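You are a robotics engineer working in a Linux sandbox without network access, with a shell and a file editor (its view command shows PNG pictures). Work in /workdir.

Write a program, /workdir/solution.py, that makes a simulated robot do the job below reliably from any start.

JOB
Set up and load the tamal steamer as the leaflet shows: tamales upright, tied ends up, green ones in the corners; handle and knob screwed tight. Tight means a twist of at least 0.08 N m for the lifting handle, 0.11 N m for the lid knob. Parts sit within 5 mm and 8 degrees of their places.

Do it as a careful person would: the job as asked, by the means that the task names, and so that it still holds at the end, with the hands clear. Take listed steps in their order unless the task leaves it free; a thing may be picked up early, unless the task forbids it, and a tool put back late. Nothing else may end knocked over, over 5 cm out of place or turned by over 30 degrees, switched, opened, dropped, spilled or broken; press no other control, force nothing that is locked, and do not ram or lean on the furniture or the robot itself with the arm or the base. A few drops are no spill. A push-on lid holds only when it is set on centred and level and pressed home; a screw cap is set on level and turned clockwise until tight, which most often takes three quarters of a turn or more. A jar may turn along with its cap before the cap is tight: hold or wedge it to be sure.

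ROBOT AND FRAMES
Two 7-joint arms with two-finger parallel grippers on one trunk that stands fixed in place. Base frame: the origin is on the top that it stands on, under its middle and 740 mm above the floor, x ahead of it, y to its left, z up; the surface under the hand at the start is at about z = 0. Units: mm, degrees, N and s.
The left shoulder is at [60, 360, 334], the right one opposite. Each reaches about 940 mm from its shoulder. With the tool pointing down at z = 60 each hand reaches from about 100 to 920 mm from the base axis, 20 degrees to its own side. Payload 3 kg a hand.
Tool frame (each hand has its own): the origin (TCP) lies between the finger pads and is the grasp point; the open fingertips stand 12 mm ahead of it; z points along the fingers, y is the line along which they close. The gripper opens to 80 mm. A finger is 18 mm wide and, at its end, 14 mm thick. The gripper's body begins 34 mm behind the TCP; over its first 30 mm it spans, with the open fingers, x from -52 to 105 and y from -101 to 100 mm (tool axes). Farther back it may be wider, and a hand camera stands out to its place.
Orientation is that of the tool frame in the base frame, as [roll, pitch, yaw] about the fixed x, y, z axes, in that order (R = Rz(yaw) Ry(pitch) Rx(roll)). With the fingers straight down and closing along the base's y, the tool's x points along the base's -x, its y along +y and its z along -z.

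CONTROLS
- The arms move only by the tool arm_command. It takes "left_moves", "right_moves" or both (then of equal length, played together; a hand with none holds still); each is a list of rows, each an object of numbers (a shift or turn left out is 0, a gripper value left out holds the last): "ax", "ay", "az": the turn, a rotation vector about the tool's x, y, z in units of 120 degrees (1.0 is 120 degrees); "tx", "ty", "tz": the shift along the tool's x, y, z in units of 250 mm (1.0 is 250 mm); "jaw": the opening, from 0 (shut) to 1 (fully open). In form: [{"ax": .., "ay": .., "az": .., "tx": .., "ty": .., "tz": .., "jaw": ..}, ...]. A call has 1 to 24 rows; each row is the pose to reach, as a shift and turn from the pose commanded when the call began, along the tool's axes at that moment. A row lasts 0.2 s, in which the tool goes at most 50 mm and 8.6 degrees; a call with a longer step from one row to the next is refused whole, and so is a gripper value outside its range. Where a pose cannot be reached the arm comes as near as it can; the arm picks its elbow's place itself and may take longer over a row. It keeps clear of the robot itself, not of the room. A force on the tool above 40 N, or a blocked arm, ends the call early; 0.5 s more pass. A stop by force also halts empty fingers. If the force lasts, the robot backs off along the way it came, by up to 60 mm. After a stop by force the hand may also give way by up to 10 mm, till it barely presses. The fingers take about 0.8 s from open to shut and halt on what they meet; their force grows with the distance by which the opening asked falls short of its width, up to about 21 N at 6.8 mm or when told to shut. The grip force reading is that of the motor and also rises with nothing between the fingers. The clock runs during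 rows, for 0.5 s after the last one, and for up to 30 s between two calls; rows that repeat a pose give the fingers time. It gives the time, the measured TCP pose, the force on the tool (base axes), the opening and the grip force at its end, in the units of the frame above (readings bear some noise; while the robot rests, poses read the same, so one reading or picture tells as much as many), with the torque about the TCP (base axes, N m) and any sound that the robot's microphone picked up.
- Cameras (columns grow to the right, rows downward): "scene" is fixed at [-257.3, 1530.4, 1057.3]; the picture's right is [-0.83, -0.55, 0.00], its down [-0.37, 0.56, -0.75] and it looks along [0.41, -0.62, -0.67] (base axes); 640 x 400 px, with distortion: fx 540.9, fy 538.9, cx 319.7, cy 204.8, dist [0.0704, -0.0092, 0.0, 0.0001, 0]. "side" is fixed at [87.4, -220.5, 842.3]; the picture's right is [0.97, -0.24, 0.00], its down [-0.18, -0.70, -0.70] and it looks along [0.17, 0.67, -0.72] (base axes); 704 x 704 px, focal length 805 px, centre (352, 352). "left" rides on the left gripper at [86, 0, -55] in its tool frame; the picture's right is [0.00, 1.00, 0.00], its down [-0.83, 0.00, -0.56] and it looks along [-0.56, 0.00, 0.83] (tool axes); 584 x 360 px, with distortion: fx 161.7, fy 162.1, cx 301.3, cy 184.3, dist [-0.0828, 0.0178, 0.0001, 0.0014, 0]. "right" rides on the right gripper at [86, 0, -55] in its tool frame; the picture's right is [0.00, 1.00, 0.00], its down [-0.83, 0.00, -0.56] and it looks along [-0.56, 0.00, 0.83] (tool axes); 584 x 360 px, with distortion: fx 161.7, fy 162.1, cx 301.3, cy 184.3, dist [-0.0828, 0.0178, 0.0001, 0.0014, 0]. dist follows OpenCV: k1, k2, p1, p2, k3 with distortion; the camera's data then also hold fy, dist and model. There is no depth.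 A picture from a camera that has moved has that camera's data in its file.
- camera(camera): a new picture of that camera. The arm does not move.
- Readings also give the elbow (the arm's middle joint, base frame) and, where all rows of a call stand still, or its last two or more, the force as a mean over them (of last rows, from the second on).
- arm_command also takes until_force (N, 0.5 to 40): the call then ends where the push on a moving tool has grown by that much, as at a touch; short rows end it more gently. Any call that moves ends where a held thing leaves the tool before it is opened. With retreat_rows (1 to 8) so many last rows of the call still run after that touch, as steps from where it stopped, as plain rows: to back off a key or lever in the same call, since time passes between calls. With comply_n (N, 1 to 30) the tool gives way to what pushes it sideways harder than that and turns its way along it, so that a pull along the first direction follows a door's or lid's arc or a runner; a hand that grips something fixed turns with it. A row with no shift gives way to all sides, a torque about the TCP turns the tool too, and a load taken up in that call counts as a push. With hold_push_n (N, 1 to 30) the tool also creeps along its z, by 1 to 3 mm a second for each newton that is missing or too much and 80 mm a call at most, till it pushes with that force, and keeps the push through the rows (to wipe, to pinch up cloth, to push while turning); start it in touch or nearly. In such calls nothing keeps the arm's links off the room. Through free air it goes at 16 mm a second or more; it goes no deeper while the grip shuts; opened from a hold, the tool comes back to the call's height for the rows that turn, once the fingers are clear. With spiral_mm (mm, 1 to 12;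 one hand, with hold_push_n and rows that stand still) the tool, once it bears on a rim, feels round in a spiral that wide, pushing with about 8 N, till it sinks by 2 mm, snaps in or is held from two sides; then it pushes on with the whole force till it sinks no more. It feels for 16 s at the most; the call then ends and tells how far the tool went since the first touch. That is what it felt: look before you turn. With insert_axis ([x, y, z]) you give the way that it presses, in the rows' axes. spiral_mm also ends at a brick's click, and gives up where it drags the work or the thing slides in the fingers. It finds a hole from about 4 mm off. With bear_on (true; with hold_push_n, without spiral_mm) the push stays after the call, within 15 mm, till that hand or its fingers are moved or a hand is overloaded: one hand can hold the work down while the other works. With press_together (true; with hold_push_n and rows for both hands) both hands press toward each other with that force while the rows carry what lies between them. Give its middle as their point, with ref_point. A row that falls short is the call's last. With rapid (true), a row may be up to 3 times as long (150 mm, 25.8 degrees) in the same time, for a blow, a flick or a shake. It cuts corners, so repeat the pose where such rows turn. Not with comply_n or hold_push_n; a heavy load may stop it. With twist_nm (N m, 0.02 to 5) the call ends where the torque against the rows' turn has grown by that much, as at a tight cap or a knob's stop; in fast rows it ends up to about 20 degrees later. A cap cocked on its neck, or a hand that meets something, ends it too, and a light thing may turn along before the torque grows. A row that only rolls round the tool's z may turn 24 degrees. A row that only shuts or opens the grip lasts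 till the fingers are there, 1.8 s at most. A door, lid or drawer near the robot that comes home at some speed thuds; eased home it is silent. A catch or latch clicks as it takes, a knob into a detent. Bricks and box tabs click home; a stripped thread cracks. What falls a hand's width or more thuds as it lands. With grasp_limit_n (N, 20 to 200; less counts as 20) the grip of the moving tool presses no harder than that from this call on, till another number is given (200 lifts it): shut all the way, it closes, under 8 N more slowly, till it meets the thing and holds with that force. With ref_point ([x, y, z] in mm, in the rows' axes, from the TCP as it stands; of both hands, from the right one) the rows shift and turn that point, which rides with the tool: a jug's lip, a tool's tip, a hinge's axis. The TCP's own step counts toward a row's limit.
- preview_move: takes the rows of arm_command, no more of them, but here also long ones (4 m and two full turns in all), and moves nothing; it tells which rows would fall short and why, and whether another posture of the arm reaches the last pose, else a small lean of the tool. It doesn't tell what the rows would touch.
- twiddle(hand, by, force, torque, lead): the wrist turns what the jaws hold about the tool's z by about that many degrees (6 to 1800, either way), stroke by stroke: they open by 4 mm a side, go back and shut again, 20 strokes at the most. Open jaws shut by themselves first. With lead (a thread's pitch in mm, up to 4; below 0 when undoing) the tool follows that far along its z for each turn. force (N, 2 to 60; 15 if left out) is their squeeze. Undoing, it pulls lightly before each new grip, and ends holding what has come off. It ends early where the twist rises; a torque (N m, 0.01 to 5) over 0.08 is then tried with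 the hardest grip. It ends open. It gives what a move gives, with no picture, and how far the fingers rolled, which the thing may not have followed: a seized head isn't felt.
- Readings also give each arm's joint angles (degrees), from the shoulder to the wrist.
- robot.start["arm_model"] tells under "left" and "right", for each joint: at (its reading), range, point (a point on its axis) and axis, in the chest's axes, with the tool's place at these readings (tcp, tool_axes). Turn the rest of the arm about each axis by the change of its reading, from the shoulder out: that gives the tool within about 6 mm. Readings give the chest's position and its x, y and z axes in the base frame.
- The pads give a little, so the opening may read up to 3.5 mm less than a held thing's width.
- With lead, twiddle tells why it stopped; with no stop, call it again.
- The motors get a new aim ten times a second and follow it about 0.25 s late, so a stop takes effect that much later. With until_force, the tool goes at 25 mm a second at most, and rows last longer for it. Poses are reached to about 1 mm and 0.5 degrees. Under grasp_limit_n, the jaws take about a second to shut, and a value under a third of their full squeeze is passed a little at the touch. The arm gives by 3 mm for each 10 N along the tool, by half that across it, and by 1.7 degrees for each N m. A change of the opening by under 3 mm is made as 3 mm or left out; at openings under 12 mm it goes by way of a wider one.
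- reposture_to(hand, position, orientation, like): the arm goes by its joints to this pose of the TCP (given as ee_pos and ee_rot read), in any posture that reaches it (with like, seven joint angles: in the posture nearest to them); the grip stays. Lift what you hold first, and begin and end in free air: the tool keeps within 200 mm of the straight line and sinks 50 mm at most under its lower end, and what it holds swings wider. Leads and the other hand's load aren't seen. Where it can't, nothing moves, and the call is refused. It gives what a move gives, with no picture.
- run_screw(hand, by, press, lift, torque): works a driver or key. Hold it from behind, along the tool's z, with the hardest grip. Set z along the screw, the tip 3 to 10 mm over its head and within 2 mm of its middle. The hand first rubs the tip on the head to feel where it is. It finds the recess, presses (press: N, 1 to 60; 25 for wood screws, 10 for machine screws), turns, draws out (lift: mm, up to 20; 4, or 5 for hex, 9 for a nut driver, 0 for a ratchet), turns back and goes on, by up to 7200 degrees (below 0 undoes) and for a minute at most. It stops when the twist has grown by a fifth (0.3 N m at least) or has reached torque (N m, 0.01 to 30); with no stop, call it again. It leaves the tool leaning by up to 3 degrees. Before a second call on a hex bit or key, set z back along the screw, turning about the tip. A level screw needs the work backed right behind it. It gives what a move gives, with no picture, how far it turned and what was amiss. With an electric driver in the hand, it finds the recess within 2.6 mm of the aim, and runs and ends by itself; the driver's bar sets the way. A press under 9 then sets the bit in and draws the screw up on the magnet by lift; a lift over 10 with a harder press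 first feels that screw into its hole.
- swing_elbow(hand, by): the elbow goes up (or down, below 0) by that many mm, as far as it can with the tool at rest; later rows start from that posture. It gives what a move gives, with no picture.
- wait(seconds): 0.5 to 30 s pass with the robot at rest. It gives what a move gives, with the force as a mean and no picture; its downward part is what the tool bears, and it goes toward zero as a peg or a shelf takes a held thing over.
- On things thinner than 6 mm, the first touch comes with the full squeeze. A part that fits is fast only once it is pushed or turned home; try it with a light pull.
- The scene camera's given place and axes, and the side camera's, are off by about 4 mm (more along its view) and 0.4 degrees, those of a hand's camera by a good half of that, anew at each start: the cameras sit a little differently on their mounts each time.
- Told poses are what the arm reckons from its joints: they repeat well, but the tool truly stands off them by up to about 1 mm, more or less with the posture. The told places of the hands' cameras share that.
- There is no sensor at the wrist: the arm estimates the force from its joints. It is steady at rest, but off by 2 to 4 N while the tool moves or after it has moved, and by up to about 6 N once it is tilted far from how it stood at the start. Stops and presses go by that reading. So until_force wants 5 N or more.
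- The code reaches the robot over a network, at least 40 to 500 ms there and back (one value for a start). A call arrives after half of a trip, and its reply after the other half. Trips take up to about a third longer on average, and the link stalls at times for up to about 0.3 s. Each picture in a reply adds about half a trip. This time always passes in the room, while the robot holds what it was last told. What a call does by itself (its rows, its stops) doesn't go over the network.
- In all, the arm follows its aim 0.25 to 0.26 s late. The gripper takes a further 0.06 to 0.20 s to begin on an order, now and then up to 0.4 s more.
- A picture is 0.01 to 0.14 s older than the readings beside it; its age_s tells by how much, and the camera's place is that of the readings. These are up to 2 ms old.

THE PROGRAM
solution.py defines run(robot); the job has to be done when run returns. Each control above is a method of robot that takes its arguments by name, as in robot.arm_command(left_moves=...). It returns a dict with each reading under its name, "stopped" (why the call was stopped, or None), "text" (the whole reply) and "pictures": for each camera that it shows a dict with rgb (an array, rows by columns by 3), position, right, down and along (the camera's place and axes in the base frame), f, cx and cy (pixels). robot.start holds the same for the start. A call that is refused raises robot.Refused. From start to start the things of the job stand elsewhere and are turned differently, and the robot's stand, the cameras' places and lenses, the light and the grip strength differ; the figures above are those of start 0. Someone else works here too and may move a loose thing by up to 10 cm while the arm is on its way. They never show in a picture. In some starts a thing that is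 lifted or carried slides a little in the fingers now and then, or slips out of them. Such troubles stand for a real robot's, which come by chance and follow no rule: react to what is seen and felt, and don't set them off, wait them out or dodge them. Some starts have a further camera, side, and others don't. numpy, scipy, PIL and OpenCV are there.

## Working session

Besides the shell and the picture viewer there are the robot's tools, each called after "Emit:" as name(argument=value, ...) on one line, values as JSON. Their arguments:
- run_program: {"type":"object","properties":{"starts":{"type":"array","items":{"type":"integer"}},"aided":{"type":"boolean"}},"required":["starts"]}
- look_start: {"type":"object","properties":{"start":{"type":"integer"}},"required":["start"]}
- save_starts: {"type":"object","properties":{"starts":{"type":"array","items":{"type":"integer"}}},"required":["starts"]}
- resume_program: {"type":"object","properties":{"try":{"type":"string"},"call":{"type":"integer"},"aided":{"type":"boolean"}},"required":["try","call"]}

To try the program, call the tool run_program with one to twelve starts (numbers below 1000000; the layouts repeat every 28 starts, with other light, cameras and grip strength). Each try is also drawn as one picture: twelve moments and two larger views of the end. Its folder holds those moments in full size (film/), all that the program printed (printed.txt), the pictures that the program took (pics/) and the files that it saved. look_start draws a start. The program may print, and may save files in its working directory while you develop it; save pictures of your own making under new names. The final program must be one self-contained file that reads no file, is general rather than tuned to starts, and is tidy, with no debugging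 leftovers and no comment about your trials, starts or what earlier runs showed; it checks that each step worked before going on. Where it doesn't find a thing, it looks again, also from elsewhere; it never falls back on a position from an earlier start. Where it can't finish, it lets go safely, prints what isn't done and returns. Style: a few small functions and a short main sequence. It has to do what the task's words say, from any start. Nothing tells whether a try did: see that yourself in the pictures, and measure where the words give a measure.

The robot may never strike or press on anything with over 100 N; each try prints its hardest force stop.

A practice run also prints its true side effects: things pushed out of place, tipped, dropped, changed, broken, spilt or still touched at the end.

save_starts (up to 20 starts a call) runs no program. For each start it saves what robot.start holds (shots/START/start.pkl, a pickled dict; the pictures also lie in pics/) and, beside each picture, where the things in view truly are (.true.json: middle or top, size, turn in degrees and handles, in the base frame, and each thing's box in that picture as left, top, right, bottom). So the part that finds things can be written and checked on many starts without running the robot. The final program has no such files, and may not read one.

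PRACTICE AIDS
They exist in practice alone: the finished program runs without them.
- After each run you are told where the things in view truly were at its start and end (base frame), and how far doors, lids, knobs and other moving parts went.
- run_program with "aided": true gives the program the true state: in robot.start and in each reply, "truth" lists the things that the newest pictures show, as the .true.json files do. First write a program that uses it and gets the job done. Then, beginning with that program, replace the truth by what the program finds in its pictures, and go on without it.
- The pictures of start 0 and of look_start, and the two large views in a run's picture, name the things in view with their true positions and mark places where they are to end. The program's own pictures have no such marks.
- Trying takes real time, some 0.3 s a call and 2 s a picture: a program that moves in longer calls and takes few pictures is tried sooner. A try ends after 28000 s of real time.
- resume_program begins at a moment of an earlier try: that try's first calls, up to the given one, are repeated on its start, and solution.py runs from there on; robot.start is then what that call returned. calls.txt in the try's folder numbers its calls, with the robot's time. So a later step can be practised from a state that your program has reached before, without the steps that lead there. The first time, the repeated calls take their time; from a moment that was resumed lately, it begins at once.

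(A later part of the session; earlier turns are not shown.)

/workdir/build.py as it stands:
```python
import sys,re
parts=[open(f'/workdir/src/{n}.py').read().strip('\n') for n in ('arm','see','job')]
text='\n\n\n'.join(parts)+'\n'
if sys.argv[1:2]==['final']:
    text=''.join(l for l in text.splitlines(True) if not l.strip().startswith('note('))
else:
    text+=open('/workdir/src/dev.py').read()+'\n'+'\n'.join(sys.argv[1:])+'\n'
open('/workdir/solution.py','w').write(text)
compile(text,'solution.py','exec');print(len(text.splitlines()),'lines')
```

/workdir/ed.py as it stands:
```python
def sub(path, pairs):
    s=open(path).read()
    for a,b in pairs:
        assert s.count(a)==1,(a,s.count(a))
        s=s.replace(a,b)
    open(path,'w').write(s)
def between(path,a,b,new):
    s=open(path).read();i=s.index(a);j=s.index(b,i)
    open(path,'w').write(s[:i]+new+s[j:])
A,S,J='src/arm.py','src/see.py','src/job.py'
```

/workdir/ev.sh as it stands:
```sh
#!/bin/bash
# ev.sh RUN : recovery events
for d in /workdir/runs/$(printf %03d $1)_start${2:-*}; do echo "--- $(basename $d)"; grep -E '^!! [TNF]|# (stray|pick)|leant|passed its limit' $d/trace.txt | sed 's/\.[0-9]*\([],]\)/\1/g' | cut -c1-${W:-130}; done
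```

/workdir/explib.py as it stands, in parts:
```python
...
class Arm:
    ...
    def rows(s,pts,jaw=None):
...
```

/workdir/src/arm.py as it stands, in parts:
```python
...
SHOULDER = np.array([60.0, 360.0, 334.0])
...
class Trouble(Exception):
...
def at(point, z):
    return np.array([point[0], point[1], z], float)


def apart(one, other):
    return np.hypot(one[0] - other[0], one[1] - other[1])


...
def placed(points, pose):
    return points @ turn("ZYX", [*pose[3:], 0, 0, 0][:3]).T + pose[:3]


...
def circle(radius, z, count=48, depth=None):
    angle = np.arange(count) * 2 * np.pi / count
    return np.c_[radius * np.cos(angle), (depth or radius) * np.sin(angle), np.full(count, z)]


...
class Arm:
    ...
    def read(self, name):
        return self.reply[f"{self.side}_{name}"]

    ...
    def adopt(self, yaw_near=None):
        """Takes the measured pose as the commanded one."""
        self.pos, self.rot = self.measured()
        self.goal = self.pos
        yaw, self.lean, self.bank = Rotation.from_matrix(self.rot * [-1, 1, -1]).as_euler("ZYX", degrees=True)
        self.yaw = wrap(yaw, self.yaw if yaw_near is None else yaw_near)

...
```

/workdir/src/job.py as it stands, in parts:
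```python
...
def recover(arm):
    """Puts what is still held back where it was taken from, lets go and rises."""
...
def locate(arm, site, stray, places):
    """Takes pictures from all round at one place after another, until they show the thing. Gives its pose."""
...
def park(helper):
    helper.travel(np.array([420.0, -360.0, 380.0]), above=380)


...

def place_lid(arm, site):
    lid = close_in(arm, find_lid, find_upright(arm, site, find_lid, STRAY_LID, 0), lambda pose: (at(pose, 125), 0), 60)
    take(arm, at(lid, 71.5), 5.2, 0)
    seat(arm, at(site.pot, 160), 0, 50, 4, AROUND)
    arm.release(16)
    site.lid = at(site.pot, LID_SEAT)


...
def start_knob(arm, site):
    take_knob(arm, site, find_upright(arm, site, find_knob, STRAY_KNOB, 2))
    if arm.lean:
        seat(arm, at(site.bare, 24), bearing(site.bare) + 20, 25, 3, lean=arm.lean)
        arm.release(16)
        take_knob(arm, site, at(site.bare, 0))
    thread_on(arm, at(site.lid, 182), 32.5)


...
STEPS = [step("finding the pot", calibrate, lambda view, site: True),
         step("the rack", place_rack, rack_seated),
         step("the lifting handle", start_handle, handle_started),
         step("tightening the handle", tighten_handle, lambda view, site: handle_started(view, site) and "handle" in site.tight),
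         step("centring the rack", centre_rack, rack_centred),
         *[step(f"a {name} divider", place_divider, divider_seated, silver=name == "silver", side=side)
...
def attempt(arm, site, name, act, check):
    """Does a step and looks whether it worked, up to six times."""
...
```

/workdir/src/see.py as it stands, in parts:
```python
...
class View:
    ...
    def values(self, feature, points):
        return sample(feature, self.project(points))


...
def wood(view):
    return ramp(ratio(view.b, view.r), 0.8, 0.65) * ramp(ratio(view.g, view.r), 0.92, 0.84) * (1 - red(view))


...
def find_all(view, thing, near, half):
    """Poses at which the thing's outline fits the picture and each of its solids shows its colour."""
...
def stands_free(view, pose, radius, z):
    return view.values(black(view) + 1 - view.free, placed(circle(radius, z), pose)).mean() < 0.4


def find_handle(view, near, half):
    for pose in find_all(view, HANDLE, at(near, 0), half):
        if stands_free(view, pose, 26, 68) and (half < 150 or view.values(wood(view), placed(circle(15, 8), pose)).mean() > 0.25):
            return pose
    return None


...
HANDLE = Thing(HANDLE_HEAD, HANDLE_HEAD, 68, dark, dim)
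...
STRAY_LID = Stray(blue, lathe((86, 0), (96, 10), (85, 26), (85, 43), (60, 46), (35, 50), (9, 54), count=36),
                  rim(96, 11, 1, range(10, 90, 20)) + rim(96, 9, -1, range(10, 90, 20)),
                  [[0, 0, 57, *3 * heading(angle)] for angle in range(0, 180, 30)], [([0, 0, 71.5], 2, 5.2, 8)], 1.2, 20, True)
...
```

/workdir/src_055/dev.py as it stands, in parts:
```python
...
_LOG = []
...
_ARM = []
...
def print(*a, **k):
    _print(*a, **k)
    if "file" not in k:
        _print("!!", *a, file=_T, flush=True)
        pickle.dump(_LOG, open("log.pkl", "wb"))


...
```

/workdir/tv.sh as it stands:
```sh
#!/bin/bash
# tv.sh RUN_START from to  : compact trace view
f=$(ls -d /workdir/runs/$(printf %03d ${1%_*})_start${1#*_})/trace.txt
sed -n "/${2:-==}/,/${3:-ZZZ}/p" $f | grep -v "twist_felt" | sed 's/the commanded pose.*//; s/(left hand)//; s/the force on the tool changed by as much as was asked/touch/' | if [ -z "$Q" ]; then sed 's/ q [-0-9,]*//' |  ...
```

```bash
cd /workdir; python3 - <<'E'
from ed import *
sub(J,[('    if arm.lean:\n','    if arm.lean > 10:\n'),
('''def place_lid(arm, site):
''','''def place_lid(arm, site):
    site.lid = None
''')])
E
cat > exp/base.py <<'E'
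def new_site(robot):
    site = SimpleNamespace(helper=Arm(robot, "right"), pot=None, leaflet=None, socket=None, stand=None, spot=None, lid=None, dividers=None, tight=set())
    park(site.helper); return site
def drop_once(rng, rise=0.4, hi=0.9):
    plain, f, early = Arm.send, rng.uniform(0, hi), rng.uniform() < rise
    def send(self, rows, **o):
        if self.taken_at and len(rows) > 2 and (early or self.goal[2] > 200):
            Arm.send = plain
            rows[len(rows) - 2 if early else int(f * len(rows))]["jaw"] = min(1, (self.read("gripper_width") + 12) / 80)
            plain(self, rows, **o); self.adopt(); self.taken_at = None; self.let_go = self.goal
            raise Trouble("let go on purpose")
        return plain(self, rows, **o)
    Arm.send = send
def seed(robot):
    return np.random.default_rng(int(abs(robot.start["pictures"]["scene"]["position"][0]) * 100))
E
cat > exp/e17.py <<'E'
def _run(robot):
    arm = Arm(robot, "left"); site = new_site(robot); rng = seed(robot)
    for d in STEPS[:2]:
        attempt(arm, site, *d)
    for k in (2, -3, -2):
        drop_once(rng)
        if not attempt(arm, site, *STEPS[k]): print("FAILED", k); break
E
python3 build.py "$(cat exp/base.py exp/e17.py)"
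```

```text
1463 lines
```

Emit:
run_program(starts=[1,5], aided=true)

```text
start 1: the program ran to its end; ended at 558 s after 423 calls; force stops 0; side effects: none; picture: runs/056_start1/film.png
truly, at the start (base frame, mm): tamal steamer pot middle [337.0, 556.0, 49.0], turned -89.0 degrees; steaming rack middle [153.0, 919.0, 25.0], turned -79.0 degrees; silver divider middle [340.0, 734.0, 33.0], turned 0.0 degrees; red divider middle [340.0, 802.0, 33.0], turned 0.0 degrees; silver divider middle [340.0, 700.0, 33.0], turned 0.0 degrees; red divider middle [340.0, 768.0, 33.0], turned 0.0 degrees; banana-leaf tamal middle [402.0, 359.0, 28.0], turned -100.0 degrees; banana-leaf tamal middle [394.0, 294.0, 28.0], turned -95.0 degrees; banana-leaf tamal middle [385.0, 222.0, 28.0], turned -98.0 degrees; banana-leaf tamal middle [377.0, 157.0, 28.0], turned -93.0 degrees; corn-husk tamal middle [268.0, 381.0, 28.0], turned -94.0 degrees; corn-husk tamal middle [259.0, 307.0, 28.0], turned -99.0 degrees; corn-husk tamal middle [251.0, 240.0, 28.0], turned -96.0 degrees; corn-husk tamal middle [242.0, 166.0, 28.0], turned -101.0 degrees; domed steamer lid middle [515.0, 949.0, 34.0], turned -86.0 degrees; lifting handle middle [195.0, 780.0, 39.0], turned -90.0 degrees
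truly, at the end (base frame, mm): tamal steamer pot middle [337.0, 556.0, 49.0], turned -89.0 degrees; steaming rack middle [338.0, 557.0, 29.0], turned -79.0 degrees; silver divider middle [340.0, 734.0, 33.0], turned 0.0 degrees; red divider middle [340.0, 802.0, 33.0], turned 0.0 degrees; silver divider middle [340.0, 700.0, 33.0], turned 0.0 degrees; red divider middle [340.0, 768.0, 33.0], turned 0.0 degrees; banana-leaf tamal middle [402.0, 359.0, 28.0], turned -100.0 degrees; banana-leaf tamal middle [394.0, 294.0, 28.0], turned -95.0 degrees; banana-leaf tamal middle [385.0, 222.0, 28.0], turned -98.0 degrees; banana-leaf tamal middle [377.0, 157.0, 28.0], turned -93.0 degrees; corn-husk tamal middle [268.0, 381.0, 28.0], turned -94.0 degrees; corn-husk tamal middle [259.0, 307.0, 28.0], turned -99.0 degrees; corn-husk tamal middle [251.0, 240.0, 28.0], turned -96.0 degrees; corn-husk tamal middle [242.0, 166.0, 28.0], turned -101.0 degrees; domed steamer lid middle [515.0, 949.0, 34.0], turned -86.0 degrees; lifting handle middle [296.0, 561.0, 35.0], turned 116.0 degrees
Trouble with the lifting handle: let go on purpose.
Trouble with the lifting handle: the hand has no room where it lies.
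Trouble with the lifting handle: the arm fell short of a pose.
Trouble after the lifting handle: the arm fell short of a pose.
Trouble with the lifting handle: the grip missed.
Trouble with the lifting handle: the arm fell short of a pose.
Trouble after the lifting handle: the arm fell short of a pose.
Trouble with the lifting handle: the arm fell short of a pose.
FAILED 2

start 5: the program ran to its end; ended at 660 s after 488 calls; force stops 0; side effects: none; picture: runs/056_start5/film.png
truly, at the start (base frame, mm): tamal steamer pot middle [340.0, 562.0, 49.0], turned -87.0 degrees; steaming rack middle [239.0, 919.0, 25.0], turned -101.0 degrees; silver divider middle [340.0, 734.0, 33.0], turned 0.0 degrees; red divider middle [340.0, 802.0, 33.0], turned 0.0 degrees; silver divider middle [340.0, 700.0, 33.0], turned 0.0 degrees; red divider middle [340.0, 768.0, 33.0], turned 0.0 degrees; banana-leaf tamal middle [393.0, 348.0, 28.0], turned -108.0 degrees; banana-leaf tamal middle [377.0, 284.0, 28.0], turned -103.0 degrees; banana-leaf tamal middle [358.0, 214.0, 28.0], turned -106.0 degrees; banana-leaf tamal middle [341.0, 150.0, 28.0], turned -101.0 degrees; corn-husk tamal middle [264.0, 387.0, 28.0], turned -102.0 degrees; corn-husk tamal middle [245.0, 315.0, 28.0], turned -107.0 degrees; corn-husk tamal middle [228.0, 250.0, 28.0], turned -104.0 degrees; corn-husk tamal middle [209.0, 178.0, 28.0], turned -109.0 degrees; domed steamer lid middle [466.0, 969.0, 34.0], turned -110.0 degrees; lifting handle middle [195.0, 780.0, 39.0], turned -90.0 degrees
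truly, at the end (base frame, mm): tamal steamer pot middle [340.0, 562.0, 49.0], turned -87.0 degrees; steaming rack middle [338.0, 562.0, 29.0], turned -101.0 degrees; silver divider middle [339.0, 735.0, 33.0], turned 0.0 degrees; red divider middle [340.0, 802.0, 33.0], turned 0.0 degrees; silver divider middle [340.0, 702.0, 33.0], turned 0.0 degrees; red divider middle [341.0, 766.0, 33.0], turned 0.0 degrees; banana-leaf tamal middle [393.0, 348.0, 28.0], turned -108.0 degrees; banana-leaf tamal middle [377.0, 284.0, 28.0], turned -103.0 degrees; banana-leaf tamal middle [358.0, 214.0, 28.0], turned -106.0 degrees; banana-leaf tamal middle [341.0, 150.0, 28.0], turned -101.0 degrees; corn-husk tamal middle [264.0, 387.0, 28.0], turned -102.0 degrees; corn-husk tamal middle [245.0, 315.0, 28.0], turned -107.0 degrees; corn-husk tamal middle [228.0, 250.0, 28.0], turned -104.0 degrees; corn-husk tamal middle [209.0, 178.0, 28.0], turned -109.0 degrees; domed steamer lid middle [466.0, 969.0, 34.0], turned -110.0 degrees; lifting handle middle [226.0, 778.0, 18.0], turned -87.0 degrees
Trouble with the lifting handle: the arm fell short of a pose.
Trouble with the lifting handle: let go on purpose.
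Trouble with the lifting handle: it slipped out of the fingers.
Trouble with the lifting handle: it was lost from sight.
Trouble with the lifting handle: the arm fell short of a pose.
Trouble after the lifting handle: the arm fell short of a pose.
Trouble with the lifting handle: it was lost from sight.
FAILED 2
```

```bash
cd /workdir; sed -i 's/(stray|pick)/(stray|pick|lay)/' ev.sh; ./ev.sh 56; Q=1 ./tv.sh 56_5 "== the lifting" | head -30;  Q=1 ./tv.sh 56_5 "# lay" "lost from" | head -30
```

```text
--- 056_start1
!! Trouble with the lifting handle: let go on purpose.
   # stray [274, 548, 42, 0, -55, 18] 0.87 8
   # stray [271, 551, 35, -67, 38, 87] 0.97 8
   # pick
!! Trouble with the lifting handle: the hand has no room where it lies.
   # stray [261, 547, 21, -58, 60, 102] 0.81 8
   # stray [264, 547, 24, -78, -44, 110] 0.88 8
   # stray [383, 716, 56, 68, -12, 94] 0.81 8
   # stray [274, 548, 42, 68, -44, -36] 0.81 8
   # stray [426, 202, 29, -7, 21, 63] 0.68 8
   # stray [295, 784, 60, 74, 11, -84] 0.74 8
   # stray [296, 788, 61, 91, 4, 270] 0.74 8
!! Trouble with the lifting handle: the arm fell short of a pose.
!! Trouble after the lifting handle: the arm fell short of a pose.
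!! Trouble with the lifting handle: the grip missed.
   # stray [262, 539, 25, -62, -6, 86] 0.77 8
   # stray [261, 558, 41, -79, -22, 71] 0.79 8
   # stray [382, 716, 57, 68, -5, 94] 0.8 8
   # stray [274, 550, 40, 72, -66, -47] 0.89 8
   # stray [765, 161, 10, 0, -25, 80] 0.74 8
   # stray [298, 787, 58, 57, -11, 228] 0.77 8
   # stray [295, 789, 63, 90, 20, 273] 0.78 8
!! Trouble with the lifting handle: the arm fell short of a pose.
!! Trouble after the lifting handle: the arm fell short of a pose.
!! Trouble with the lifting handle: the arm fell short of a pose.
!! FAILED 2
--- 056_start5
!! Trouble with the lifting handle: the arm fell short of a pose.
   # stray [290, 692, 10, 89, -19, -106] 0.78 8
   # stray [376, 782, 63, -74, 36, 269] 0.82 8
   # stray [343, 719, 59, -74, 40, 89] 0.81 8
   # stray [356, 686, 14, 86, 29, 449] 0.75 8
   # stray [761, 95, 13, -0, -20, -82] 0.77 8
   # stray [194, 781, 65, -23, -2, 358] 1.32 8
!! Trouble with the lifting handle: let go on purpose.
   # stray [283, 721, 61, -76, -24, 89] 0.95 8
   # pick [280, 723, 68] [19, -20, -18] 45.3
   # lay [554, 51, 26] [-25, -12, 0]
!! Trouble with the lifting handle: it slipped out of the fingers.
!! Trouble with the lifting handle: it was lost from sight.
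   # stray [328, 718, 56, 101, 10, 260] 0.86 8
   # stray [346, 718, 57, -95, -38, 109] 0.81 8
   # stray [340, 718, 58, 101, 5, -106] 0.91 8
   # pick [366, 725, 73] [12, -20, -9] 33
   # lay [583, 38, 22] [-25, 6, 0]
   # stray [408, 740, 26, -108, 22, -135] 0.88 8
   # stray [332, 752, 63, -58, 37, 144] 0.85 8
   # stray [377, 778, 66, -72, 36, -84] 0.74 8
   # stray [252, 778, 15, -100, -66, -79] 0.9 8
   # stray [356, 685, 13, 85, -15, 79] 0.78 8
   # stray [761, 156, 12, -19, 54, 71] 0.72 8
   # stray [250, 780, 11, -74, 17, -90] 0.89 8
   # stray [294, 752, 62, -103, -44, 71] 0.77 8
!! Trouble with the lifting handle: the arm fell short of a pose.
!! Trouble after the lifting handle: the arm fell short of a pose.
!! Trouble with the lifting handle: it was lost from sight.
!! FAILED 2
== the lifting handle {}
82 l send<travel n1 338.8,618.2,210.6 y90 l34 F 0.3,-0.5,1.3 T 0.08 w 80.0 0.1 q -34,-2,-18,140,20,71,27
87 l send<travel n24 330.4,759.1,306.4 y-90 l34 F 2.0,-0.6,1.3 T -0.08 w 80.0 0.0 q -29,-19,-25,149,-57,32,-100
   look 14
93 l send<travel n24 200.7,780.8,213.6 y85 l1 F 1.3,0.3,0.4 T -0.21 w 50.0 0.1 q -42,-8,-30,145,-5,42,18
94 l send<travel n1 196.5,782.2,209.6 y92 l0 F 2.0,-0.2,-0.1 T -0.02 w 50.0 0.1 q -43,-8,-30,146,-6,40,25
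95 l send<travel n3 195.7,781.9,114.8 y92 l0 F 1.1,-0.9,-0.4 T -0.04 w 50.0 0.0 q -42,8,-29,148,9,25,14
   look 15
   # close [139.45, 675.78, 0.0, 0.0]
97 l send<travel n3 195.6,781.2,210.4 y92 l-0 F 1.7,-0.1,0.2 T -0.05 w 50.0 0.1 q -42,-8,-31,147,-6,40,24
98 l send<travel n4 139.5,676.3,209.6 y96 l-0 F 0.9,-0.4,1.0 T 0.03 w 50.0 0.1 q -54,-30,-25,167,-18,43,33
100 l send<travel n3 139.9,675.8,115.3 y96 l0 F 1.0,-0.4,1.5 T -0.04 w 50.0 0.1 q -50,-10,-30,169,-14,20,30
   look 16
   # close [122.3, 641.24, 0.0, 0.0]
101 l send<travel n3 138.7,675.2,209.9 y96 l-0 F 1.1,-0.8,0.5 T 0.05 w 50.0 0.1 q -54,-31,-25,167,-19,43,33
102 l send<travel n1 122.7,641.5,210.2 y97 l-0 F 1.8,0.2,1.1 T -0.02 w 50.0 0.1 q -59,-40,-24,173,-21,46,34
103 l send<travel n3 122.5,641.5,114.5 y97 l-0 F 0.5,-0.1,2.1 T 0.06 w 50.0 0.1 q -37,-20,-54,174,-42,24,47
   look 17
   # close [117.24, 630.47, 0.0, 0.0]
104 l send<travel n1 119.3,635.0,114.7 y98 l-0 F 1.3,0.5,0.3 T -0.04 w 50.0 0.0 q -31,-25,-64,174,-53,28,54
   look 18
   # close [115.91, 629.29, 0.0, 0.0]
106 l send<jaws n1 119.4,634.9,114.7 y98 l-0 F 1.2,0.5,0.2 T -0.05 w 43.2 0.0 q -31,-25,-64,174,-53,28,54
106 l send<travel n1 118.3,633.6,105.9 y98 l-0 F 1.3,-0.6,1.6 T -0.02 w 43.2 0.1 q -30,-22,-65,174,-53,25,54
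!! Trouble with the lifting handle: the arm fell short of a pose.
107 l send<jaws n1 118.1,633.4,105.6 y98 l-0 F 1.0,-0.9,1.3 T -0.02 w 52.8 0.1 q -30,-22,-66,174,-53,25,54
109 l send<recover n4 117.9,633.9,235.2 y98 l-0 F 1.5,-1.0,0.3 T -0.03 w 52.8 0.1 q -39,-56,-46,170,-42,64,51
110 l send<straighten_elbow n1 118.6,633.8,269.6 y98 l-0 F 0.7,-0.2,0.2 T -0.08 w 52.8 0.1 q -38,-60,-41,167,-37,70,50
114 l send<travel n6 337.7,620.2,211.6 y90 l34 F 0.5,-0.3,0.6 T 0.13 w 80.0 0.1 q -61,-2,8,139,22,72,26
116 l send<travel n1 339.2,619.0,177.4 y90 l34 F 0.7,-0.6,1.0 T 0.05 w 80.0 0.0 q -60,2,8,141,22,67,24
   # lay [554.24, 51.57, 26.76] [-25.0, -12.0, 0.0]
310 l travel<lay_aside n2 270.8,780.3,209.8 y-0 l34 F 0.3,-1.0,2.5 T -0.1 w 80.0 0.1 q -60,8,6,127,-30,69,-37
313 l travel<lay_aside n9 262.1,731.5,209.6 y19 l-20 F 2.2,-0.1,0.1 T 0.03 w 44.8 0.1 q -65,-8,-5,149,37,47,-80
314 l travel<lay_aside n3 262.6,731.1,108.4 y20 l-20 F 2.3,-1.7,-0.1 T 0.11 w 44.8 0.1 q -62,8,-4,148,51,36,-95
318 l lower<lay_aside n16 281.7,722.4,66.4 y20 l-20 F 1.8,-1.7,1.3 T 0.09 w 44.8 0.1 q -65,15,3,146,59,31,-100
319 l jaws<lay_aside n1 279.6,734.6,71.8 y19 l-20 F 1.2,26.4,3.7 T -0.11 w 3.6 26.1 q -65,15,2,145,58,30,-100
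320 l lay_aside<retrieve n11 281.0,722.9,77.7 y19 l-20 F 1.7,1.0,1.9 T 0.12 w 0.0 20.2 q -65,13,2,146,56,32,-98 stopped in row 3 : the held thing left the tool; 
!! Trouble with the lifting handle: it slipped out of the fingers.
321 l jaws<release n1 281.2,723.2,78.8 y19 l-20 F 2.1,0.7,3.8 T 0.11 w 9.6 0.1 q -65,13,2,146,56,32,-98
323 l recover n4 280.9,722.2,235.5 y19 l-20 F 2.0,-0.4,-1.2 T 0.09 w 10.0 0.0 q -64,-12,-2,148,35,50,-75
326 l travel<look_down n14 343.5,589.3,209.6 y90 l34 F 0.9,0.1,0.7 T 0.08 w 80.0 0.2 q -69,-6,20,143,24,71,26
327 l travel<look_down n1 343.6,589.1,176.5 y90 l34 F 0.8,-1.1,0.7 T 0.27 w 80.0 0.0 q -69,-1,20,144,24,66,26
   look 79
   # pot [338.69, 562.63, 0.0, 3.19]
   # rack [337.35, 562.35, 24.4, 79.37]
   # head 1.5099999904632568
328 l travel<look_down n1 343.4,589.4,209.9 y90 l34 F 0.8,-0.7,1.1 T 0.0 w 80.0 0.0 q -68,-6,19,143,24,71,26
334 l travel<look_down n24 330.1,759.9,306.9 y-90 l34 F 1.8,-1.1,0.2 T 0.05 w 80.0 0.1 q -61,-18,6,150,-43,25,-109
   look 80
339 l travel<close_in n21 416.1,695.5,210.0 y63 l0 F 0.7,-0.7,0.1 T 0.12 w 50.0 0.1 q -56,0,12,138,0,42,20
340 l travel<close_in n3 416.6,694.9,115.0 y63 l0 F 1.4,0.1,1.1 T 0.15 w 50.0 0.1 q -60,13,16,140,-8,28,25
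   look 81
   # close None
341 l travel<close_in n1 415.6,669.9,130.0 y63 l-0 F 0.7,-1.3,2.0 T -0.05 w 50.0 0.1 q -60,9,18,143,-5,28,26
   look 82
   # close None
343 l travel<close_in n2 415.3,670.0,210.7 y63 l-0 F 1.3,-1.0,0.6 T 0.05 w 50.0 0.0 q -59,-3,18,141,2,41,21
344 l travel<close_in n2 395.4,716.5,209.6 y63 l-0 F 0.6,0.5,1.1 T 0.08 w 50.0 0.0 q -62,0,15,138,0,41,16
345 l travel<close_in n2 395.9,715.3,149.8 y63 l-0 F 1.5,-0.5,2.0 T 0.02 w 50.0 0.0 q -61,8,14,140,-4,32,19
   look 83
```

```bash
cd /workdir; python3 - <<'E'
from ed import *
between(S,'def find_handle','def find_knob','''def find_handle(view, near, half):
    """The handle in its wooden socket, or right where it is expected."""
    for pose in sorted(find_all(view, HANDLE, at(near, 0), half), key=partial(apart, near)):
        in_socket = view.values(wood(view), placed(circle(15, 8), pose)).mean() > 0.25 and apart(pose, SHOULDER) > 300
        if stands_free(view, pose, 26, 68) and (in_socket or half < 150 and apart(pose, near) < 15):
            return pose
    return None


''')
E
cat > exp/e18.py <<'E'
def _run(robot):
    arm = Arm(robot, "left"); site = new_site(robot); rng = seed(robot)
    attempt(arm, site, *STEPS[0]); site.tries = 0; site.rack = at(site.pot, 24); site.bare = site.stand[:3] + [0, 150, 0]
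    global find_stray
    find_stray = lambda *a: (np.zeros(6), 9)
    for act, name, hi in ((start_handle, "handle", 0.55), (place_lid, "lid", 0.95), (start_knob, "knob", 0.6)):
        _ARM.append("drop " + name); drop_once(rng, 0.45, hi)
        try:
            site.lid = at(site.pot, 90); act(arm, site)
        except Trouble as t:
            print(name, t)
        site.lid = None
        try:
            recover(arm); _ARM.append("sample " + name)
            locate(arm, site, STRAY_LID, [arm.let_go])
            _LOG[-1]["site"] = dict(pot=site.pot, stand=site.stand, leaflet=site.leaflet, socket=site.socket, dividers=site.dividers, near=arm.let_go)
        except Trouble as t:
            print(name, t)
E
python3 build.py "$(cat exp/base.py exp/e18.py)"
```

```text
1476 lines
```

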